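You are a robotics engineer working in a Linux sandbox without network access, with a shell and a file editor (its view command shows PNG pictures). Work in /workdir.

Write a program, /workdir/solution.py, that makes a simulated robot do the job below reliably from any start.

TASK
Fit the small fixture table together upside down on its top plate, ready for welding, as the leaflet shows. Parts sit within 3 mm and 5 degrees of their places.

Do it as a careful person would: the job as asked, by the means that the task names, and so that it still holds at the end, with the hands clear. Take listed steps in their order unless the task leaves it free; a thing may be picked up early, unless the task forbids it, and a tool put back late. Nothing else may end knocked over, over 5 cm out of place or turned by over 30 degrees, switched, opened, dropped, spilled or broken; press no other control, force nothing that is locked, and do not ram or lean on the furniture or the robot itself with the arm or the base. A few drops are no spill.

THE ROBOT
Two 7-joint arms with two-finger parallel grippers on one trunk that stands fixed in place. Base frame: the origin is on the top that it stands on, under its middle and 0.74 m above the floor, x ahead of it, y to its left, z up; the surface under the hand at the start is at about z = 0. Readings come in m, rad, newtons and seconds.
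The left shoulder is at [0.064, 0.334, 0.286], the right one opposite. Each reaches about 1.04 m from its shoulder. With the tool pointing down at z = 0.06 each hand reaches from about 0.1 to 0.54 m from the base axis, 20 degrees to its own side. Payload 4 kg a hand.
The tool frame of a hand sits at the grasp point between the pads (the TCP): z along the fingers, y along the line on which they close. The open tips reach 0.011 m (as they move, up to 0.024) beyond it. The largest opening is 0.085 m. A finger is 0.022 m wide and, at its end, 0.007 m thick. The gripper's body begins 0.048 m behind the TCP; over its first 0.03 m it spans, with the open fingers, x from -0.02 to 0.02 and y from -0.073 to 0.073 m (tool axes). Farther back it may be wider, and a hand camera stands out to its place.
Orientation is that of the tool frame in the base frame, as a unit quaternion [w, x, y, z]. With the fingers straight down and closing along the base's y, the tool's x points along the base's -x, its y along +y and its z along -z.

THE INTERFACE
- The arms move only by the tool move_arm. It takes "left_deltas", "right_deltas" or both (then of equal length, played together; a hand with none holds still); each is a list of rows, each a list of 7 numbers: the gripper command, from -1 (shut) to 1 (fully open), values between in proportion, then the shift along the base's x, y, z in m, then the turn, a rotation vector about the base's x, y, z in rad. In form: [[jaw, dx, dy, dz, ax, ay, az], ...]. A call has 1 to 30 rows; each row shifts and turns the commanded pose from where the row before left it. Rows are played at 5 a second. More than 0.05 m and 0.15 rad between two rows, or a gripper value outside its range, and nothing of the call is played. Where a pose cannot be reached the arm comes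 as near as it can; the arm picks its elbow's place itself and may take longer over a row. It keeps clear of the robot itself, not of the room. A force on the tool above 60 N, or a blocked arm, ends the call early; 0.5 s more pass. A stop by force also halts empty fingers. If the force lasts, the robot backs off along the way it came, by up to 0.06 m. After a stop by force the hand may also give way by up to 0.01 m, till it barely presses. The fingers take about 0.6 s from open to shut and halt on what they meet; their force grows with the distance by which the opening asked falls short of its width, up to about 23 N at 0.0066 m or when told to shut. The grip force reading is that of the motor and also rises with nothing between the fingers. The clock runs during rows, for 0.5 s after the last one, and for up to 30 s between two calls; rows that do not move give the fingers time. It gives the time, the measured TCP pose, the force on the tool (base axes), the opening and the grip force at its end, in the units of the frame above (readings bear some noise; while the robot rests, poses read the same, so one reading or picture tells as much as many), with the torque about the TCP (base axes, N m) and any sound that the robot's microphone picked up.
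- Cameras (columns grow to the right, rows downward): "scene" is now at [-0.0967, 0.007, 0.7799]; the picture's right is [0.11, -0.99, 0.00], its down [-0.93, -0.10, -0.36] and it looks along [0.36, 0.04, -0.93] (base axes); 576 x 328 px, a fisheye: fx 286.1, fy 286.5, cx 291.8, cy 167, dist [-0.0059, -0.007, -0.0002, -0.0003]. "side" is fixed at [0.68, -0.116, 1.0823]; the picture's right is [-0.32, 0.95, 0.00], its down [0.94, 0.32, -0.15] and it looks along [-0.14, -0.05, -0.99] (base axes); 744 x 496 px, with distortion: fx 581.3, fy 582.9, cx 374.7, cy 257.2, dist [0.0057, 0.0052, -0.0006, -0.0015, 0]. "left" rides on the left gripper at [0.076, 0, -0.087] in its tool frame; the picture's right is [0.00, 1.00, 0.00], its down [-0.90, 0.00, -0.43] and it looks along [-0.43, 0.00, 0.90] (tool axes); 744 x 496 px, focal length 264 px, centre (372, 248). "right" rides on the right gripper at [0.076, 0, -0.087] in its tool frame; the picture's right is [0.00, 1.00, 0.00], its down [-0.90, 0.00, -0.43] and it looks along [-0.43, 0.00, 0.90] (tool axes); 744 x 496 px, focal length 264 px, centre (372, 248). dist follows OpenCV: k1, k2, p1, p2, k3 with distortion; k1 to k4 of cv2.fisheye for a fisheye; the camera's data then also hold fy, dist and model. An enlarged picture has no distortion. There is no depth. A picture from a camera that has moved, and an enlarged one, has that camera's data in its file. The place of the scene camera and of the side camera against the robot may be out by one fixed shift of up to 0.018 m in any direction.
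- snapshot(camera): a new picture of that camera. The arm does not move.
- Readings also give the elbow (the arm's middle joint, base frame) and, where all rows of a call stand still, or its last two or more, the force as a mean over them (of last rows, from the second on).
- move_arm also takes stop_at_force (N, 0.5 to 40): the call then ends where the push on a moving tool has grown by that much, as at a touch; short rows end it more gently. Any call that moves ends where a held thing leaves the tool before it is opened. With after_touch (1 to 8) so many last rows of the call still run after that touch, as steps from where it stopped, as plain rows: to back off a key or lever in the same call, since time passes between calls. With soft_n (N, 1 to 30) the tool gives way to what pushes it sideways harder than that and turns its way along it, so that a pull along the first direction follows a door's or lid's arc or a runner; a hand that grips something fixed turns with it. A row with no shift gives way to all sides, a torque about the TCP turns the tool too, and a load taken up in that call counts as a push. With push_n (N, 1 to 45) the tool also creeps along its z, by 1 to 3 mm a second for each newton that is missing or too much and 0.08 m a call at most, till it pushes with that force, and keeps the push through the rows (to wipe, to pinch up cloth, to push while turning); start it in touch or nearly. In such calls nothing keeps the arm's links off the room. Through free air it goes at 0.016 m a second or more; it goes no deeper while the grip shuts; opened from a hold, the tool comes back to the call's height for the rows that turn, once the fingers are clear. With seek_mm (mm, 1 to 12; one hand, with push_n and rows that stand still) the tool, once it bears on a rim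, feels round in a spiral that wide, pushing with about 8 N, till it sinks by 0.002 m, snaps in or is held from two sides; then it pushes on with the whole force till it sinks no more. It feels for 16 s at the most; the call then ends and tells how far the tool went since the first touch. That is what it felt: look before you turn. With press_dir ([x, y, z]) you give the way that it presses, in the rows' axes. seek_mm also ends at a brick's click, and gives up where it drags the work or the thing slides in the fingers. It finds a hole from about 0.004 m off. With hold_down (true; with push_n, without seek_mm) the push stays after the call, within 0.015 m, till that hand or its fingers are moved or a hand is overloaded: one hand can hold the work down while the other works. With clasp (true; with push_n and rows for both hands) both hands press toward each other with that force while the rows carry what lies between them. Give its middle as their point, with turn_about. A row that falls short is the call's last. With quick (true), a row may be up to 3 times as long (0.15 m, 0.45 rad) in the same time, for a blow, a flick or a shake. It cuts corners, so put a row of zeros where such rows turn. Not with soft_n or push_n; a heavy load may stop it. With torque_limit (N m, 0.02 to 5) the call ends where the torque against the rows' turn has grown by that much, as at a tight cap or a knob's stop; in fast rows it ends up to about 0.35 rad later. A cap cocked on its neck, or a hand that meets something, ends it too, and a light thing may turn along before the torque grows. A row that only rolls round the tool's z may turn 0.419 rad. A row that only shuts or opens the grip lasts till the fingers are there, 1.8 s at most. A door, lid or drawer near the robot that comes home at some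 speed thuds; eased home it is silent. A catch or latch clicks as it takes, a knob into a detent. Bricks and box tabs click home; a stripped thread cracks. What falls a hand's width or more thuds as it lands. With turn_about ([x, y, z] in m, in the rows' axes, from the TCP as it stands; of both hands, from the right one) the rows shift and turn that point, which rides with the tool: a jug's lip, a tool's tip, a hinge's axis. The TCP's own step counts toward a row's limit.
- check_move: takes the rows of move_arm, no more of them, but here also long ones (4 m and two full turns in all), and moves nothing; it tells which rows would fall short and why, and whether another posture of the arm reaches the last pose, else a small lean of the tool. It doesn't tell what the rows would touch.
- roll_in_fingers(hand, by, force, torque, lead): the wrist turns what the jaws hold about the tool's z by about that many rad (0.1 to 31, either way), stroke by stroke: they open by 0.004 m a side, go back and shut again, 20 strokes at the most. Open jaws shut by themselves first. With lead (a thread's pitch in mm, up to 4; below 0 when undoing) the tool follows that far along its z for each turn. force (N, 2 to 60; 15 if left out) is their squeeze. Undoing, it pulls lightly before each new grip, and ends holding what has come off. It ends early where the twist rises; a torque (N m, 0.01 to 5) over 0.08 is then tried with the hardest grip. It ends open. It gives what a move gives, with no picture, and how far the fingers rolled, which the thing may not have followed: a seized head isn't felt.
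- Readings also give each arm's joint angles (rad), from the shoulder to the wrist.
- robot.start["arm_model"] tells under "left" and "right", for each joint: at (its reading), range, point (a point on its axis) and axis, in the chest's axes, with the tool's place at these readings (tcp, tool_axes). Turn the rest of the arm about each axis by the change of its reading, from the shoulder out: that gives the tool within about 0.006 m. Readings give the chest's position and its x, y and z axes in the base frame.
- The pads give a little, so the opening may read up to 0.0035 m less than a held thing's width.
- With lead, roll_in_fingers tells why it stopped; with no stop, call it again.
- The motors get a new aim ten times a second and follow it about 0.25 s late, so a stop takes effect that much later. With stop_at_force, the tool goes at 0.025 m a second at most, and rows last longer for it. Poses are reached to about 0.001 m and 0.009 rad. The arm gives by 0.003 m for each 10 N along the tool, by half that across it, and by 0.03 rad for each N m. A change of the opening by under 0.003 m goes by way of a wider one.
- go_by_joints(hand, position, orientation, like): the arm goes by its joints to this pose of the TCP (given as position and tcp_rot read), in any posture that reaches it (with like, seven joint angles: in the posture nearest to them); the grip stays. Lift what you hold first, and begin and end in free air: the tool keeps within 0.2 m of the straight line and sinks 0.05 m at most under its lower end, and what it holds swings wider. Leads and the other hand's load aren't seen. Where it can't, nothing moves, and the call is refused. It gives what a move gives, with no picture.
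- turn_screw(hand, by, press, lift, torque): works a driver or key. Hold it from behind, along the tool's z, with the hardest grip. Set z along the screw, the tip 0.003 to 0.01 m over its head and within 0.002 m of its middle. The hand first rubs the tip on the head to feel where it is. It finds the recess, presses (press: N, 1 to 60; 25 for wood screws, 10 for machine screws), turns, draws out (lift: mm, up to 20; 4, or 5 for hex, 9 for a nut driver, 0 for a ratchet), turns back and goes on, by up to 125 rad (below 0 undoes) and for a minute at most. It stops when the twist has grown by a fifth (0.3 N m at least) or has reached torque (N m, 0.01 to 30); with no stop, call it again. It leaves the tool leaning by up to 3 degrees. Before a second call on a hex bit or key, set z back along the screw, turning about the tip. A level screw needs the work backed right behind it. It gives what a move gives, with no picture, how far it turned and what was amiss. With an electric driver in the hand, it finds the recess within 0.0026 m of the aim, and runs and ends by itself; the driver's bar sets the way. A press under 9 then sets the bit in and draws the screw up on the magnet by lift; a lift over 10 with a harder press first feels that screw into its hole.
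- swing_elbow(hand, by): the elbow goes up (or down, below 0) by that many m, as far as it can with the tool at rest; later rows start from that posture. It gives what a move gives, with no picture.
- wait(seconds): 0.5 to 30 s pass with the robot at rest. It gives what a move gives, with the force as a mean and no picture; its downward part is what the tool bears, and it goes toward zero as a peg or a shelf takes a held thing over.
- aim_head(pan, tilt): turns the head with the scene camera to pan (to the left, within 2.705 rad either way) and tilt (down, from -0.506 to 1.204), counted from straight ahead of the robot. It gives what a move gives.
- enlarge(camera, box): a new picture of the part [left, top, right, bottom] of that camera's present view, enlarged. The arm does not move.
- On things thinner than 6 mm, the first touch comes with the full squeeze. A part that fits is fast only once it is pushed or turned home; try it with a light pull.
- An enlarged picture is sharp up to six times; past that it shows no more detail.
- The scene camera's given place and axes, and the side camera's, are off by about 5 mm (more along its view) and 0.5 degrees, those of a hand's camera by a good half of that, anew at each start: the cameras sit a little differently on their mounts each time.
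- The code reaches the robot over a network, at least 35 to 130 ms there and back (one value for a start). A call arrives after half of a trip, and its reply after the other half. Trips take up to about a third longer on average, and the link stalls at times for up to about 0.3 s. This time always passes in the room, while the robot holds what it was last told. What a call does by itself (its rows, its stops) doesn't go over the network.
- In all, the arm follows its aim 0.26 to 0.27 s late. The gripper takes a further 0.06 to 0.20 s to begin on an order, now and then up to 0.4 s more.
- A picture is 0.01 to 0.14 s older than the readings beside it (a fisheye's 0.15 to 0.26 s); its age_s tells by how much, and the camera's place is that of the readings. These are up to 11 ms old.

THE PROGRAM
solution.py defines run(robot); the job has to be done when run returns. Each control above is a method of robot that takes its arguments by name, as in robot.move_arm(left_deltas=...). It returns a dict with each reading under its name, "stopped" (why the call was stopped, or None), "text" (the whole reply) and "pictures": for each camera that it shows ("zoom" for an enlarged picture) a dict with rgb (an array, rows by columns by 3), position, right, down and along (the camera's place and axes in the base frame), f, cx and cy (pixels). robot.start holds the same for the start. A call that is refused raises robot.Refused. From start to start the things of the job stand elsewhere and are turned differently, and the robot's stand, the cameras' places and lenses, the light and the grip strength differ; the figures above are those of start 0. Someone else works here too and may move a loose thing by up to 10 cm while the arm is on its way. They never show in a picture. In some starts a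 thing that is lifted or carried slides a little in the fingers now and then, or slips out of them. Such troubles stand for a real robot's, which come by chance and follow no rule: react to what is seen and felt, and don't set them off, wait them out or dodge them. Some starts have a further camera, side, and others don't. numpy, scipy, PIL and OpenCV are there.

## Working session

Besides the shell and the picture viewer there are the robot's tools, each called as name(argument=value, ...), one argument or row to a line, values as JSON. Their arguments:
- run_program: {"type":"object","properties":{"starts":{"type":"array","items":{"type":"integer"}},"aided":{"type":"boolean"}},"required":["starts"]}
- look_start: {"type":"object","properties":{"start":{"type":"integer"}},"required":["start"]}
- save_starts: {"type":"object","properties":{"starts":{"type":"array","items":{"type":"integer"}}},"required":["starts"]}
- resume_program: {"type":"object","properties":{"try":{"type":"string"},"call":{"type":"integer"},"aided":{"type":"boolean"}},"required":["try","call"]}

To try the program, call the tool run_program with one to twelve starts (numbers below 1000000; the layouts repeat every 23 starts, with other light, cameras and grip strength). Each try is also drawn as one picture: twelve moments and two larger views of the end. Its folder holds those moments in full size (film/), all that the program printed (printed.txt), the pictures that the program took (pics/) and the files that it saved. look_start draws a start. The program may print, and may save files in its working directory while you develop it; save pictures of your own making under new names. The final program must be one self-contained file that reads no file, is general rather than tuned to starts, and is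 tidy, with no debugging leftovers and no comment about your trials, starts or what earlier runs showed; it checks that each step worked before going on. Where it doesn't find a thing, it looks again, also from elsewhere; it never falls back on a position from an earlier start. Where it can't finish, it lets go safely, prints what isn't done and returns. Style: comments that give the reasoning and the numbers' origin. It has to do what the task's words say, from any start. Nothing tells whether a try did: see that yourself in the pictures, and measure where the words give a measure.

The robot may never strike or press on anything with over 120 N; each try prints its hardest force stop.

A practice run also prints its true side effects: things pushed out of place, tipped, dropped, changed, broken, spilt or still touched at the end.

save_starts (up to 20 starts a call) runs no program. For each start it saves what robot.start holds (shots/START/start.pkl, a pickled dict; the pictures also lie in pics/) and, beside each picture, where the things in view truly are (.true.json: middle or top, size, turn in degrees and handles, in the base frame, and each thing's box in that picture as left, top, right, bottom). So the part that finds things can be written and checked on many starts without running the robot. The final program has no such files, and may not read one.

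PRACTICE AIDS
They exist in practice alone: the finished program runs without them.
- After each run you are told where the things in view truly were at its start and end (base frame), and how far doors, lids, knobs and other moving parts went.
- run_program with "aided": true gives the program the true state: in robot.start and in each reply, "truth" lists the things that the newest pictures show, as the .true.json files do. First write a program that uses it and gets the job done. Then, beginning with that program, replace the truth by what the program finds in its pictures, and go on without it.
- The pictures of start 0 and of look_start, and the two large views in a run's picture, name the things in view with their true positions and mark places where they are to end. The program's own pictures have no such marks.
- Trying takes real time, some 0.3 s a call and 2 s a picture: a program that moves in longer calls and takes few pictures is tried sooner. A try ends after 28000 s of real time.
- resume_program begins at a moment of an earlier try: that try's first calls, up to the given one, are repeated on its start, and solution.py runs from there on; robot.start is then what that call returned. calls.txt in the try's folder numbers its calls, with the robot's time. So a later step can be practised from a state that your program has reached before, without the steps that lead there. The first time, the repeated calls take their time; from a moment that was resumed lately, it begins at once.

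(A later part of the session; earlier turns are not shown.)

```bash
cd /workdir; wc -l dev/s/*; cat dev/build.sh; cat dev/s/10_geom.py
```

```text
  240 dev/s/10_geom.py
  230 dev/s/20_vision.py
  205 dev/s/30_arm.py
  371 dev/s/40_plan.py
  612 dev/s/50_job.py
  102 dev/s/90_dev.py
 1760 total
#!/bin/bash
# build.sh [dev [extra file]]
cd /workdir/dev/s
python - "$@" <<'P'
import sys,glob
parts=[open(f).read().strip('\n') for f in sorted(glob.glob('[0-8]*.py'))]
s='\n\n\n'.join(parts)+'\n'
if len(sys.argv)>2: s+='\n\n'+open(sys.argv[2]).read()
if len(sys.argv)>1: s+=open('90_dev.py').read()
compile(s,'solution.py','exec'); open('/workdir/solution.py','w').write(s)
P
import functools
import itertools
from collections import namedtuple

import cv2
import numpy as np
from scipy.ndimage import gaussian_filter1d, map_coordinates
from scipy.optimize import linprog, minimize
from scipy.spatial.transform import Rotation

# ---------------------------------------------------------------- poses

UP = np.array([0.0, 0.0, 1.0])


def unit(v):
    v = np.asarray(v, float)
    return v / (np.linalg.norm(v, axis=-1, keepdims=True) + 1e-12)


def turn(v):
    return cv2.Rodrigues(np.array(v, float))[0]


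def rotvec(R):
    return Rotation.from_matrix(R).as_rotvec()


def wrap(angle):
    return (angle + np.pi) % (2 * np.pi) - np.pi


def heading(angle):
    return np.array([np.cos(angle), np.sin(angle), 0.0])


def bearing(v):
    return np.arctan2(v[1], v[0])


def at_height(p, z):
    return np.array([p[0], p[1], z])


class Pose:
    """A place p and axes R (columns); a @ b chains two poses, a(points) maps points."""

    def __init__(self, p=(0, 0, 0), R=np.eye(3)):
        self.p, self.R = np.array(p, float), np.array(R, float)

    def __matmul__(self, other):
        return Pose(self(other.p), self.R @ other.R)

    def __call__(self, points):
        return np.asarray(points) @ self.R.T + self.p

    def __add__(self, shift):
        return Pose(self.p + shift, self.R)

    def inverse(self):
        return Pose(-self.p @ self.R, self.R.T)

    def nudged(self, x):
        """Shifted by x[:3] and turned by x[3:], both in its own axes."""
        return self @ Pose(x[:3], turn(x[3:]))


def level(p, yaw):
    return Pose(p, turn(yaw * UP))


def rolled(angle, about_z=0.0):
    """A turn about the line along x at that height."""
    return Pose(about_z * UP, turn((angle, 0, 0))) @ Pose(-about_z * UP)


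ENDWISE = (Pose(), level((0, 0, 0), np.pi))     # every part is the same when turned end for end


# ---------------------------------------------------------------- the parts

class Shape:
    """A solid made of boxes (x0, x1, y0, y1, z0, z1), with points along its edges.

    Own axes: x along the part, y through it, z up as it is to stand; origin in its middle.
    """

    def __init__(self, name, colour, boxes):
        self.name, self.colour = name, colour
        self.boxes = np.array(boxes, float).reshape(-1, 3, 2)
        self.low, self.high = self.boxes[..., 0].min(0), self.boxes[..., 1].max(0)
        self.corners = np.array([corner for box in self.boxes for corner in itertools.product(*box)])
        rows = []
        for box, axis in itertools.product(self.boxes, range(3)):
            i, j = (axis + 1) % 3, (axis + 2) % 3
            count = max(3, round(np.ptp(box[axis]) / 0.005))
            for a, b, t in itertools.product((0, 1), (0, 1), (np.arange(count) + 0.5) / count):
                point = np.empty(3)
                point[[axis, i, j]] = box[axis, 0] + t * np.ptp(box[axis]), box[i, a], box[j, b]
                rows.append((point, (2 * a - 1) * np.eye(3)[i], (2 * b - 1) * np.eye(3)[j]))
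        rows = np.array(rows)
        # Where another box carries one of the two faces on, the edge is only a seam.
        step = 1e-4 * (rows[:, 1] - rows[:, 2])
        real = (self.distance(rows[:, 0] + step) > 0) & (self.distance(rows[:, 0] - step) > 0)
        self.edges = rows[real]         # point, and the normals of the two faces that meet there
        self.skin = rows[real, 0]

    def distance(self, points):
        gap = np.maximum(self.boxes[..., 0] - points[:, None], points[:, None] - self.boxes[..., 1])
        return np.linalg.norm(np.maximum(gap, 0), axis=2).min(1)


def rib_shape(name, length, tab_at, notches_at, notched_top):
    """4 mm sheet, 36 mm high on two tabs of 22 x 4 mm; notches of 5 x 18 mm."""
    cuts = sorted([-length / 2, length / 2]
                  + [s * n + d for n in notches_at for s in (-1, 1) for d in (-0.0025, 0.0025)])
    plain, notched = ((-0.016, 0.002), (0.002, 0.02))[::1 if notched_top else -1]
    outline = ([(cuts[0], cuts[-1], *plain)] + [(a, b, *notched) for a, b in zip(cuts[::2], cuts[1::2])]
               + [(s * tab_at - 0.011, s * tab_at + 0.011, -0.02, -0.016) for s in (-1, 1)])
    shape = Shape(name, 'steel', [(a, b, -0.002, 0.002, c, d) for a, b, c, d in outline])
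    # The mouth of each notch is chamfered by 2 mm, so its corners lie that far off.
    x, _, z = shape.edges[:, 0].T
    off = x - np.sign(x) * np.where(np.abs(x) < np.mean(notches_at), *notches_at)
    depth = np.abs(z - (0.02 if notched_top else -0.016))
    mouth = np.abs(off) < 0.0046 - np.minimum(depth, 0.0022)
    corner = mouth & (depth < 1e-6) & (np.abs(shape.edges[:, 1:, 0]).sum(1) > 0)
    shape.edges[corner, 0, 0] += 0.002 * np.sign(off[corner])
    shape.edges = shape.edges[corner | ~mouth]
    return shape


LONG_AT = (0.0565, 0.092)       # inner and outer long ribs, from the plate's middle
SHORT_AT = (0.1015, 0.137)      # inner and outer short ribs
LONG = rib_shape('long rib', 0.296, 0.060, SHORT_AT, True)
SHORT = rib_shape('short rib', 0.206, 0.026, LONG_AT, False)
FRAME = Shape('leg frame', 'red', [(-0.0971, 0.0971, -0.015, 0.015, 0.0275, 0.0575)]
              + [(s * 0.07425 - 0.015, s * 0.07425 + 0.015, -0.015, 0.015, -0.0575, 0.0275) for s in (-1, 1)])


def row_shape(rib):
    """Four ribs as they stand in a full rack."""
    row = Shape(rib.name, rib.colour, [box + [[0], [y], [0]] for y in SLOTS for box in rib.boxes])
    row.edges = np.concatenate([rib.edges + np.outer((1, 0, 0), (0, y, 0)) for y in SLOTS])
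    return row


def plate_shape():
    """Only the top face's rims: slots of 23 x 5 mm for the tabs, and eight holes of 16 mm."""
    shape = Shape('plate', 'steel', [(-0.15, 0.15, -0.105, 0.105, -0.0025, 0.0025)])
    rows = [row for row in shape.edges if row[1:, 2].sum() > 0]
    slots = ([(0.060, y, 0.0115, 0.0025) for y in LONG_AT] + [(x, 0.026, 0.0025, 0.0115) for x in SHORT_AT])
    for signs in itertools.product((-1, 1), (-1, 1), (1,)):
        for (x, y, a, b), side in itertools.product(slots, (-1, 1)):
            for t in np.linspace(-1, 1, 9 if a > b else 3)[1:-1]:
                rows.append(np.array([(x + t * a, y + side * b, 0.0025), UP, (0, -side, 0)]) * signs)
            for t in np.linspace(-1, 1, 9 if b > a else 3)[1:-1]:
                rows.append(np.array([(x + side * a, y + t * b, 0.0025), UP, (-side, 0, 0)]) * signs)
        for x, angle in itertools.product((0.025, 0.075), np.arange(20) * np.pi / 10):
            rows.append(np.array([0.008 * heading(angle) + (x, 0.025, 0.0025), UP, -heading(angle)]) * signs)
    shape.edges = np.array(rows)
    return shape


def rack_shape(comb_at):
    """Two combs, 18 mm high and with four slots 45 mm apart, joined by two low rails."""
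    teeth = [(-0.0865, -0.0705), (-0.0645, -0.0255), (-0.0195, 0.0195), (0.0255, 0.0645), (0.0705, 0.0865)]
    return Shape('rack', 'brown',
                 [(x - 0.006, x + 0.006, *tooth, 0, COMB_TOP) for x in (-comb_at, comb_at) for tooth in teeth]
                 + [(-comb_at, comb_at, y - 0.006, y + 0.006, 0, 0.008) for y in (-0.0805, 0.0805)])


def tip_length(width):
    """How far the fingertips reach beyond the TCP: 24 mm shut, 11 mm open, along an arc."""
    return 0.024 - 0.013 * (width / 0.085) ** 2


@functools.cache
def hand_shape(width):
    """The hand in tool axes at that opening: pads, their two links, body, camera and wrist."""
    half, body = width / 2, 0.066 + 0.007 * width / 0.085
    finger = [(0.011, half + 0.007, -0.012, tip_length(width)), (0.014, half + 0.016, -0.03, -0.012),
              (0.018, min(body, half + 0.04), -0.048, -0.03)]
    return Shape('hand', 'black',
                 [(-x, x, *sorted((s * half, s * y)), a, b) for x, y, a, b in finger for s in (-1, 1)]
                 + [(-0.02, 0.02, -body, body, -0.078, -0.048), (0.02, 0.11, -0.03, 0.03, -0.12, -0.07),
                    (-0.045, 0.045, -0.045, 0.045, -0.36, -0.078)])


COMB_TOP = 0.018
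SLOTS = 0.045 * np.array([-1.5, -0.5, 0.5, 1.5])
PLATE = plate_shape()
RACK = {LONG: rack_shape(0.0885), SHORT: rack_shape(0.074)}
ROW = {LONG: row_shape(LONG), SHORT: row_shape(SHORT)}
# The leaflet is an A3 sheet that leans on an easel: its corners, and a stack of boxes round both.
SHEET = ((-0.21, -0.082, 0), (0.21, -0.082, 0), (0.21, 0.053, 0.265), (-0.21, 0.053, 0.265))
LEAFLET = Shape('leaflet', 'steel', [(-0.21, 0.21, -0.097 + 0.51 * z, 0.097 - 0.15 * z, z, z + 0.0166)
                                     for z in 0.0166 * np.arange(16)])
COLUMN = Shape('column', 'white', [(-0.047, 0.047, -0.047, 0.047, 0, 0.33)])    # under a shoulder
POST = Shape('post', 'black', [(-0.018, 0.018, -0.018, 0.018, 0, 0.7)])         # under the head


class Thing:
    """A shape at a pose in the base frame."""

    def __init__(self, shape, pose):
        self.shape, self.pose = shape, pose

    def points(self):
        return self.pose(self.shape.skin)

    def bounds(self):
        corners = self.pose(self.shape.corners)
        return corners.min(0), corners.max(0)

    def gap(self, other, enough=0.03):
        """The least distance between the two things, if it is less than enough."""
        for a, b in ((self, other), (other, self)):
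            into, low, high = a.pose.inverse() @ b.pose, a.shape.low - enough, a.shape.high + enough
            corners = into(b.shape.corners)
            if (corners.min(0) > high).any() or (corners.max(0) < low).any():
                break
            points = into(b.shape.skin)
            enough = a.shape.distance(points[((points > low) & (points < high)).all(1)]).min(initial=enough)
        return enough

    def meets(self, starts, ends):
        """For each straight way, the share of it that lies before this thing; 1 if it passes clear."""
        into = self.pose.inverse()
        start = into(starts)
        ray = into(ends) - start
        ray[np.abs(ray) < 1e-9] = 1e-9
        cross = (self.shape.boxes - start[:, None, :, None]) / ray[:, None, :, None]
        enter, leave = cross.min(3).max(2), cross.max(3).min(2)
        return np.where((enter < leave) & (leave > 0), enter, 1).min(1, initial=1)


def in_line(a, b, within):
    """Whether two long things at these poses would take up the same ground."""
    along, across = b.R[:, 0] @ (a.p - b.p), np.cross(b.R[:, 0], a.p - b.p)[2]
    return abs(along) < 0.1 and abs(across) < within and abs(a.R[:, 0] @ b.R[:, 0]) > 0.95
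```

```bash
cd /workdir; head -c 29000 dev/s/20_vision.py
```

```text
# ---------------------------------------------------------------- seeing

Match = namedtuple('Match', 'overall lengthwise cross')


def ramp(value, low, high):
    return np.clip((value - low) / (high - low), 0, 1)


class View:
    """One picture without distortion: its camera, and how much each pixel looks like a part."""

    def __init__(self, picture, correction=np.zeros(6), opening=None):
        axes = np.column_stack([picture['right'], picture['down'], picture['along']])
        self.given = Pose(picture['position'], Rotation.from_matrix(axes).as_matrix())
        self.camera = self.given.nudged(correction)
        self.f = picture['f']
        self.centre = np.array([picture['cx'], picture['cy']]) - 0.5    # pixels counted at their middles
        # The cameras' colour casts differ, so each picture is balanced to make the bench's wood
        # (its commonest warm colour) come out as 160 : 133 : 94. Steel is then grey or bluish.
        rgb = picture['rgb'].astype(np.float32) + 6
        r, g, b = rgb.reshape(-1, 3).T
        wood = (r > 1.3 * b) & (r * b < 1.02 * g * g) & (g > 60)
        if wood.mean() > 0.03:
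            rgb *= np.float32((160, 133, 94) / np.median(rgb.reshape(-1, 3)[wood], axis=0))
        r, g, b = np.log(cv2.GaussianBlur(rgb, (0, 0), 0.6)).transpose(2, 0, 1)
        self.rgb = rgb
        self.mask = {'steel': ramp(r - b, 0.42, 0.16), 'red': ramp(r - g - 0.6 * (g - b), 0.15, 0.38)}
        self.wood = np.uint8((np.abs(r - b - 0.56) < 0.16) & (np.abs(r - g - 0.2) < 0.09) & (g > np.log(50)))
        self.clear = np.ones(r.shape, np.uint8)
        if opening is not None:
            self.blank_fingers(opening)

    def blank_fingers(self, opening):
        """The gripper's outline in its own camera, as tangents from the optical axis."""
        inner = opening / 2 / 0.125
        finger = [(inner - 0.015, 0.06), (inner + 0.13, 0.06), (inner + 0.24, 0.28), (inner + 0.47, 0.28),
                  (inner + 1.3, 0.85), (inner + 1.3, 1.1), (-0.1, 1.1), (-0.1, 0.68), (inner - 0.015, 0.68)]
        for side in (-1, 1):
            cv2.fillPoly(self.clear, [np.int32(self.centre + self.f * np.array(finger) * (side, 1))], 0)

    def project(self, points, camera=None):
        x = (camera or self.camera).inverse()(points)
        return self.centre + self.f * x[..., :2] / np.maximum(x[..., 2:], 1e-3)

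    def read(self, layer, pixels, outside=0.0):
        return map_coordinates(layer, [pixels[..., 1], pixels[..., 0]], output=np.float32, order=1, cval=outside)

    def shows(self, points):
        return self.read(self.clear, self.project(points)) > 0.99

    def outline(self, thing, others, creases=False):
        """The thing's edge points in sight (own axes); for each the outward normal in the picture,
        whether it is on the rim of the thing's image, and whether its edge runs lengthwise."""
        shape, eye = thing.shape, thing.pose.inverse()(self.camera.p)
        point, first, second = shape.edges.transpose(1, 0, 2)
        sight, along = eye - point, np.cross(first, second)
        facing = np.array([(sight * first).sum(1) > 0, (sight * second).sum(1) > 0])
        rim = facing[0] != facing[1]
        out = unit(np.cross(along, sight))
        out *= np.sign((out * (first + second)).sum(1, keepdims=True))
        world = thing.pose(point + 3e-4 * (first + second))
        # Edges on the bench are left out: their shadows would shift them.
        use = (rim | (creases & facing.all(0))) & (world[:, 2] > 0.002) & self.shows(world)
        for other in [thing, *others]:
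            use[use] = other.meets(world[use], self.camera.p) == 1
        if shape is FRAME:
            # The tubes' long corners are rounded to 3 mm; the outline runs inside the sharp corner.
            rounded = np.abs(np.where(point[:, 2] > 0.027, along[:, 0], along[:, 2]))
            point = point + 0.003 * rounded[:, None] * (out - first - second)
        point, along, out = point[use], along[use], out[use]
        pixel = self.project(thing.pose(point))
        normal = unit(self.project(thing.pose(point + 1e-4 * along)) - pixel)[:, ::-1] * (-1, 1)
        normal *= np.sign(((self.project(thing.pose(point + 1e-4 * out)) - pixel) * normal).sum(1, keepdims=True))
        return point, normal, rim[use], np.abs(along[:, 0]) > 0.7

    def seek(self, thing, point, normal, rim, reach):
        """Seeks each edge point within reach (m) across its edge; gives the pixels, and which were found."""
        pixel, mask = self.project(thing.pose(point)), self.mask[thing.shape.colour]
        span = max(1.5, reach * self.f / np.linalg.norm(self.camera.p - thing.pose.p))
        steps = np.arange(-round(2 * span) - 6, round(2 * span) + 7) / 2
        probes = (pixel[:, None, None] + steps[:, None, None] * normal[:, None, None]
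                  + np.array([-1, 0, 1])[:, None] * (normal[:, ::-1] * (-1, 1))[:, None, None])

        def slope(layer, blur):
            return gaussian_filter1d(self.read(layer, probes, np.nan).mean(2), blur, 1, order=1, mode='nearest')

        strength = np.nan_to_num(np.sqrt(sum(slope(self.rgb[..., c], 1.3) ** 2 for c in range(3))))
        # Of the peaks, prefer a near one, and on a rim one where the part's colour ends.
        leaving = np.nan_to_num(-slope(mask, 2.5)) * 7 * rim[:, None]
        peak = (strength >= np.roll(strength, 1, 1)) & (strength > np.roll(strength, -1, 1)) & (np.abs(steps) <= span)
        merit = peak * np.sqrt(strength) * np.maximum(0, 0.3 + leaving) * np.exp(-0.5 * (steps / span) ** 2)
        best, rows = np.clip(merit.argmax(1), 1, len(steps) - 2), np.arange(len(point))
        before, top, after = (strength[rows, best + k] for k in (-1, 0, 1))
        shift = steps[best] + 0.25 * (before - after) / np.minimum(before - 2 * top + after, -1e-6)
        pixel = pixel + shift[:, None] * normal
        # Just inside the edge there must be the part's colour, unless that face is too dark to show any.
        inside, outside = (self.read(self.rgb[..., 1], pixel + side * normal) for side in (-1.2, 1.2))
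        fits = (self.read(mask, pixel - 1.2 * normal) > 0.4) | (inside < np.minimum(80, 0.7 * outside))
        return pixel, (merit.max(1, initial=0) > 0) & (top > 3) & fits

    def cover(self, thing):
        """The pixels that the thing covers, and two more all round."""
        layer = np.zeros(self.clear.shape, np.uint8)
        for box in thing.pose(thing.shape.corners).reshape(-1, 8, 3):
            if self.camera.inverse()(box)[:, 2].min() > 0.02:
                cv2.fillConvexPoly(layer, cv2.convexHull(np.int32(np.round(self.project(box)))), 1)
        return cv2.dilate(layer, np.ones((5, 5))) > 0

    def unexplained(self, shape, known):
        """How much each pixel looks like a part of that shape that is not among the known things."""
        layer = self.mask[shape.colour].copy()
        r, g, b = np.log(cv2.GaussianBlur(self.rgb, (0, 0), 0.6)).transpose(2, 0, 1)
        if shape is SHORT:
            layer *= ramp(b - r, 0.12, 0.28)        # blued steel; the plate and the long ribs are grey
        for thing in known:
            cover = self.cover(thing)
            if thing.shape is PLATE and shape is LONG and cover.any():
                # Lit alike, a long rib is about twice as bright as the plate round it.
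                ground = cv2.medianBlur(np.uint8(40 * np.where(cover, g, np.median(g[cover]))), 81) / 40
                layer[cover] *= ramp(g - ground, 0.12, 0.35)[cover]
            elif thing.shape in (shape, LEAFLET, COLUMN) or (thing.shape is SHORT and shape is LONG):
                layer[cover] = np.minimum(layer[cover], 0.3)
        return np.where(self.clear, layer, 0.3)

    def bars(self, shape, height, around, radius, count, layer=None):
        """Rough poses of the shape's main bar, lying level at that height near a point.

        The picture is laid flat at that height and turned in steps; a bar has the part's colour
        along its core, and not on its flanks nor past its ends. A rib's flanks are taken halfway
        to its neighbours in the rack, 45 mm away.
        """
        core, flank = {PLATE: (0.095, 0.118), FRAME: (0.011, 0.034)}.get(shape, (0.001, 0.0225))
        cell = 0.004 if shape is PLATE else 0.002
        half = round((radius + shape.high[0] + 0.03) / cell)
        axis = np.arange(-half, half + 1) * cell
        grid = np.stack([*np.meshgrid(around[0] + axis, around[1] + axis), np.full((len(axis),) * 2, height)], -1)
        layer = np.where(self.clear, self.mask[shape.colour], 0.4) if layer is None else layer
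        flat = self.read(layer, self.project(grid), 0.4)
        length, width, aside = (round(v / cell) for v in (shape.high[0] - 0.004, core, flank))
        beyond, too_far, hits = round((shape.high[0] + 0.022) / cell), np.hypot(axis, axis[:, None]) > radius, []
        for yaw in np.radians(np.arange(0, 180, 1.5)):
            turned = cv2.warpAffine(flat, cv2.getRotationMatrix2D((half, half), np.degrees(yaw), 1), flat.shape)
            body, strip, end = (cv2.blur(turned, (2 * a + 1, 2 * b + 1))
                                for a, b in ((length, width), (length, 1), (3, max(1, width))))
            score = (body - 0.35 * (np.roll(strip, aside, 0) + np.roll(strip, -aside, 0))
                     - 0.15 * (np.roll(end, beyond, 1) + np.roll(end, -beyond, 1)))
            score[too_far] = 0
            for row, col in np.argwhere((score > 0.35) & (score == cv2.dilate(score, np.ones((9, 25))))):
                hits.append((score[row, col], yaw, axis[col], axis[row]))
        poses = []
        for _, yaw, x, y in sorted(hits, reverse=True)[:100 * count]:
            pose = level(at_height(around, height), yaw) @ Pose((x, y, 0))
            if len(poses) < count and not any(in_line(pose, other, 0.02) for other in poses):
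                poses.append(pose)
        return poses


def slide(thing, views, others, reach):
    """The thing's pose, shifted lengthwise to where its ends and notches best part its colour from the rest.

    On the plate all is steel, so a step in brightness counts too (in full from 30 grey levels).
    """
    shifts = np.arange(-reach, reach, 0.0005)
    score = -np.abs(shifts)
    for view in views:
        point, normal, _, lengthwise = view.outline(thing, others)
        pixel = view.project(thing.pose(point[~lengthwise] + shifts[:, None, None] * (1, 0, 0)))
        out, mask, green = normal[~lengthwise], view.mask[thing.shape.colour], view.rgb[..., 1]
        score += (view.read(mask, pixel - 2 * out, 0.5) - view.read(mask, pixel + 2 * out, 0.5)).sum(1)
        score += ramp(np.abs(view.read(green, pixel - out) - view.read(green, pixel + out)), 0, 30).sum(1)
    return thing.pose @ Pose((shifts[score.argmax()], 0, 0))


def fit(thing, views, others, give, reach=0.004, calibrate=False):
    """Moves the thing till its edges lie on those in the views.

    give: how far its pose may be off (shifts and turns in its own axes). With calibrate, the
    common error of the views' camera mount is solved for as well and put into the views.
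    Returns the shares of its edges that lie within a pixel of those seen.
    """
    start, x = thing.pose, np.zeros(12 if calibrate else 6)
    spread = np.r_[give, [0.005] * 3, [0.01] * 3][:len(x)]      # the mount: as stated for the robot
    for span in (reach, reach / 2, reach / 4, 0, 0):
        seen, lengthwise, hit = [], [], []
        for view in views:
            point, normal, rim, runs = view.outline(thing, others, span == 0 and 'rib' in thing.shape.name)
            pixel, found = view.seek(thing, point, normal, rim, span)
            seen.append((view, point[found], pixel[found], normal[found]))
            lengthwise += list(runs)
            hit += list(found)

        def misses(x):
            pose = start.nudged(x[:6])
            return np.concatenate([((view.project(pose(point), view.given.nudged(x[6:]) if calibrate else None)
                                     - pixel) * normal).sum(1) for view, point, pixel, normal in seen])

        # Robust weights, scaled to the span: a miss of a third of it counts half.
        scale = max(0.4, span * views[0].f / np.linalg.norm(views[0].camera.p - start.p) / 3)
        for _ in range(4):
            miss = misses(x)
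            slopes = np.column_stack([(misses(x + 1e-6 * e) - miss) / 1e-6 for e in np.eye(len(x))])
            weighted = slopes.T / (scale ** 2 + miss ** 2) / 4      # neighbouring points err together
            x -= np.linalg.solve(weighted @ slopes + np.diag(spread ** -2.0), weighted @ miss + x / spread ** 2)
        thing.pose = start.nudged(x[:6])
        if calibrate:
            for view in views:
                view.camera = view.given.nudged(x[6:])
    lengthwise, hit = np.array(lengthwise, bool), np.array(hit, bool)
    hit[hit.copy()] = np.abs(misses(x)) < 1
    groups = (hit, 20), (hit[lengthwise], 20), (hit[~lengthwise], 6)        # fewer points than that prove little
    return Match(*(some.sum() / max(least, len(some)) for some, least in groups))


def centre_line(views, layers, pose, shape):
    """The straight line near a rough level pose along which all views have the most of their layers."""
    stations, top = np.linspace(-0.85, 0.85, 13), 0.15 if shape is FRAME else 0.075
    across, heights = np.linspace(-0.03, 0.03, 21), np.linspace(0, top, 26)
    grid = level(at_height(pose.p, 0), bearing(pose.R[:, 0]))(
        np.stack(np.meshgrid(stations * shape.high[0], across, heights, indexing='ij'), -1))
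    volume = sum(view.read(cv2.GaussianBlur(layer, (0, 0), 0.01 * view.f / np.linalg.norm(view.camera.p - pose.p)),
                           view.project(grid), 0.3) for view, layer in zip(views, layers))
    a, h, b, k = np.indices(volume.shape[1:] * 2).reshape(4, -1)        # both ends' cells
    total = sum(cut[np.int32(a + t * (b - a) + 0.5), np.int32(h + t * (k - h) + 0.5)]
                for t, cut in zip(np.linspace(0, 1, len(stations)), volume))
    best = total.argmax()
    first, last = grid[0, a[best], h[best]], grid[-1, b[best], k[best]]
    along = unit(last - first)
    side = unit(np.cross(UP, along))
    return Pose((first + last) / 2, np.column_stack([along, side, np.cross(along, side)]))
```

```bash
cd /workdir; cat dev/s/30_arm.py
```

```text
# ---------------------------------------------------------------- the arm

# The hand camera's mount, from the robot's description: place, then right, down and along.
CAMERA = Pose((0.076, 0, -0.087), np.array([(0, 1, 0), (-0.9028, 0, -0.4301), (-0.4301, 0, 0.9028)]).T)
UPPER, FORE, WRIST = 0.4209, 0.3144, 0.3095     # upper arm, forearm, and wrist's centre to TCP
SPAN = (0.267, 0.721)       # shoulder to wrist with the elbow a little inside its limits
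BEND = 1.9                  # the same for the angle between forearm and hand
RECLINE = 0.2               # how far the upper arm may lean back: what is behind the robot is not seen
TWIST = 2.0                 # hand's turn from the arm's plane that leaves the last joint room to spare
SHUT, OPEN = -1.0, 1.0


def jaw_for(width):
    return width / 0.0425 - 1


def down(yaw, lean=0.0):
    """Fingers down with the camera's side toward yaw; lean swings the tips toward that side."""
    c, s = np.cos(yaw), np.sin(yaw)
    return np.array([[c, s, 0], [s, -c, 0], [0, 0, -1.0]]) @ turn((0, lean, 0))


def yaw_of(R):
    """The yaw from which the least tilt leads to this hand orientation."""
    return np.arctan2(R[0, 1] + R[1, 0], R[0, 0] - R[1, 1])


class Arm:
    """Moves one hand by absolute poses, and keeps track of the pose last commanded (aim)."""

    def __init__(self, robot, side):
        self.robot, self.side = robot, side
        model = robot.start['arm_model'][side]
        chest = Pose(robot.start['chest position'], np.transpose(robot.start['chest axes']))
        self.zero, self.limits = np.array(model['at']), np.transpose(model['range'])
        self.points, self.axes = chest(model['point']), unit(np.array(model['axis']) @ chest.R.T)
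        self.tool = chest @ Pose(model['tcp'], Rotation.from_matrix(np.transpose(model['tool_axes'])).as_matrix())
        self.shoulder = at_height(self.points[0], self.points[1, 2])
        self.jaw, self.correction = OPEN, np.zeros(6)
        self.fence = None       # a pose whose +y side the wrist keeps out of
        self.take(robot.start)
        self.aim = self.pose

    def take(self, reply):
        w, x, y, z = reply[self.side + '_tcp_rot']
        self.pose = Pose(reply[self.side + '_position'], Rotation.from_quat([x, y, z, w]).as_matrix())
        self.elbow, self.force = np.array(reply[self.side + '_elbow']), np.array(reply[self.side + '_contact_force'])
        self.opening, self.stopped = reply[self.side + '_opening'], reply.get('stopped')

    def view(self):
        self.robot.wait(seconds=0.5)        # a picture is older than its camera's data: let the arm settle
        picture = self.robot.snapshot(camera=self.side)['pictures'][self.side]
        return View(picture, self.correction, self.opening)

    # -- postures

    def forward(self, angles):
        """The tool's pose at these joint angles, and each joint's point and axis."""
        chain, points, axes = Pose(), [], []
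        for point, axis, angle in zip(self.points, self.axes, angles - self.zero):
            points.append(chain(point))
            axes.append(chain.R @ axis)
            chain = chain @ Pose(point, turn(angle * axis)) @ Pose(-point)
        return chain @ self.tool, np.array(points), np.array(axes)

    def elbow_up(self, goal):
        """Joint angles for the pose with the upper arm untwisted (damped least squares)."""
        free, solutions = [0, 1, 3, 4, 5, 6], []
        for roll in (-2, 0, 2):
            angles = np.array([self.azimuth(goal.p) * np.sign(self.axes[0, 2]), 0.5, 0, 1.4, 0, 1.2, roll])
            for _ in range(50):
                pose, points, axes = self.forward(angles)
                miss = np.r_[goal.p - pose.p, 0.3 * rotvec(goal.R @ pose.R.T)]
                slopes = np.hstack([np.cross(axes, pose.p - points), 0.3 * axes])[free].T
                step = slopes.T @ np.linalg.solve(slopes @ slopes.T + 2e-4 * np.eye(6), miss)
                angles[free] += step / max(1, np.abs(step).max() / 0.4)
                angles = np.clip(angles, self.limits[0] + 0.02, self.limits[1] - 0.02)
            solutions.append((np.linalg.norm(miss), list(angles)))
        return min(solutions)[1]

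    def by_joints(self, angles):
        pose = self.forward(np.array(angles))[0]
        x, y, z, w = Rotation.from_matrix(pose.R).as_quat().tolist()
        self.take(self.robot.go_by_joints(hand=self.side, position=pose.p.tolist(), orientation=[w, x, y, z],
                                          like=[float(a) for a in angles]))
        self.aim = self.pose

    def park(self):
        """Upper arm upright and the hand high: out of the head's view and of the other arm's way."""
        self.by_joints([-0.15 * np.sign(self.shoulder[1] * self.axes[0, 2]), 0.02, 0, 1.0, 0, 0.7, 0])

    def raise_elbow(self):
        """The elbow drifts round the line from shoulder to wrist; swung far out it could meet a wall."""
        line, out = unit(self.pose((0, 0, -WRIST)) - self.shoulder), self.elbow - self.shoulder
        out = out - line * (line @ out)
        drop = np.linalg.norm(out) * np.hypot(line[0], line[1]) - out[2]
        if drop > 0.025:
            self.take(self.robot.swing_elbow(hand=self.side, by=float(drop)))

    # -- reach

    def azimuth(self, p):
        return bearing(p - self.shoulder)

    def reaches(self, pose):
        """Whether the arm takes the pose with its elbow up and its wrist neither over nor behind the shoulder."""
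        wrist = pose.p - WRIST * pose.R[:, 2]
        line = wrist - self.shoulder
        span, out = np.linalg.norm(line), np.hypot(line[0], line[1])
        if (not SPAN[0] <= span <= SPAN[1] or out < 0.12 or line[0] < -0.6 * out
                or (self.fence and (wrist - self.fence.p) @ self.fence.R[:, 1] > 0)):
            return False
        slope = np.arctan2(line[2], out)
        upper = slope + np.arccos((span ** 2 + UPPER ** 2 - FORE ** 2) / (2 * span * UPPER))
        fore = slope - np.arccos((span ** 2 + FORE ** 2 - UPPER ** 2) / (2 * span * FORE))
        bend = (np.cos(fore) * heading(bearing(line)) + np.sin(fore) * UP) @ pose.R[:, 2]
        return upper < np.pi / 2 + RECLINE and bend > np.cos(BEND)

    def twist(self, pose):
        return wrap(yaw_of(pose.R) - self.azimuth(pose((0, 0, -WRIST))))

    def within_reach(self, pose, about=None):
        """The pose, tilted about its TCP (or another point) as little as brings it within reach."""
        about = pose.p if about is None else about
        axis = unit(np.cross(UP, about - self.shoulder))
        for angle, sign in itertools.product(np.arange(0, 0.8, 0.01), (1, -1)):
            tilted = Pose(about, turn(sign * angle * axis)) @ (pose + -about)
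            if self.reaches(tilted):
                return tilted
        return pose

    def facing(self, target, yaw, lean, distance, above):
        """The hand's pose that shows the target from that distance, above the picture's middle by that tangent."""
        pose = Pose(target, down(yaw, lean)) @ Pose(-CAMERA((0, -above * distance, distance)))
        return self.within_reach(pose, target)

    # -- moves

    def move(self, poses, step=0.049, **options):
        """Straight from pose to pose in rows of at most step; tells whether it ran to the end."""
        rows = []
        for pose in poses:
            change = np.r_[pose.p - self.aim.p, rotvec(pose.R @ self.aim.R.T)]
            count = int(np.ceil(max(1, np.linalg.norm(change[:3]) / step, np.linalg.norm(change[3:]) / 0.149)))
            rows += [[float(self.jaw), *(change / count).tolist()]] * count
            self.aim = pose
        for first in range(0, len(rows), 30):
            self.take(self.robot.move_arm(**{self.side + '_deltas': rows[first:first + 30]}, **options))
            if self.stopped:
                self.aim = self.pose
                return False
        if 'push_n' in options:         # the push moves the commanded height by itself
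            self.aim = Pose(at_height(self.aim.p, self.pose.p[2]), self.aim.R)
        return True

    def rise_to(self, height):
        self.move([self.within_reach(Pose(at_height(self.aim.p, max(height, self.aim.p[2])), self.aim.R))], step=0.02)

    def grip(self, jaw):
        self.jaw = jaw
        self.move([self.aim])

    def feel(self, pose, force=5):
        """Goes slowly toward the pose; tells whether it touched something on the way."""
        return not self.move([pose], step=0.005, stop_at_force=force)

    def rub(self, point, push):
        """Slides the hand level to over the point at 5 mm a second, pressing down with push."""
        self.move([Pose(at_height(point, self.aim.p[2]), self.aim.R)], step=0.001, push_n=push, press_dir=[0, 0, -1])

    def own_up(self):
        """Takes the measured pose as the commanded one, so that the next move makes up for the
        difference. Only after a slow move: a fast one leaves a lag that goes by itself."""
        self.aim = self.pose

    def legs(self, goal, height, via):
        """Lists of poses: up to the height, across by the points via (turning over the last), down to the goal.

        The yaw is counted from the arm's plane, so the hand never turns through its last joint's stop.
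        """
        def state(pose):
            yaw, azimuth = yaw_of(pose.R), self.azimuth(pose((0, 0, -WRIST)))
            return np.r_[pose.p, azimuth + wrap(yaw - azimuth), rotvec(down(yaw).T @ pose.R)]

        first, last = state(self.aim), state(goal)
        way = [first, first.copy(), last.copy(), last]
        for middle in way[1:3]:
            middle[2] = max(middle[2], height)
        stages = [(point, first[3]) for point in via] + [(point, last[3]) for point in via[-1:]]
        way[2:2] = [np.r_[point[:2], height, yaw, (first[4:] + last[4:]) / 2] for point, yaw in stages]
        legs = []
        for a, b in zip(way, way[1:]):
            count = np.ceil(max(np.linalg.norm(b[:3] - a[:3]) / 0.044, np.linalg.norm(b[3:] - a[3:]) / 0.13, 1))
            legs.append([self.within_reach(Pose(x[:3], down(x[3]) @ turn(x[4:])))
                         for x in np.linspace(a, b, 3 * int(count) + 1)])
        return legs

    def follow(self, legs):
        """Every third pose makes a row. Each leg's first row stands still, so that no corner is cut."""
        legs = [leg for leg in legs if not (np.allclose(leg[0].p, leg[-1].p) and np.allclose(leg[0].R, leg[-1].R))]
        self.move([pose for leg in legs for pose in leg[::3]][1:] or [self.aim])

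    def astray(self):
        return (np.linalg.norm(self.pose.p - self.aim.p) > 0.012
                or np.linalg.norm(rotvec(self.pose.R @ self.aim.R.T)) > 0.08)
```

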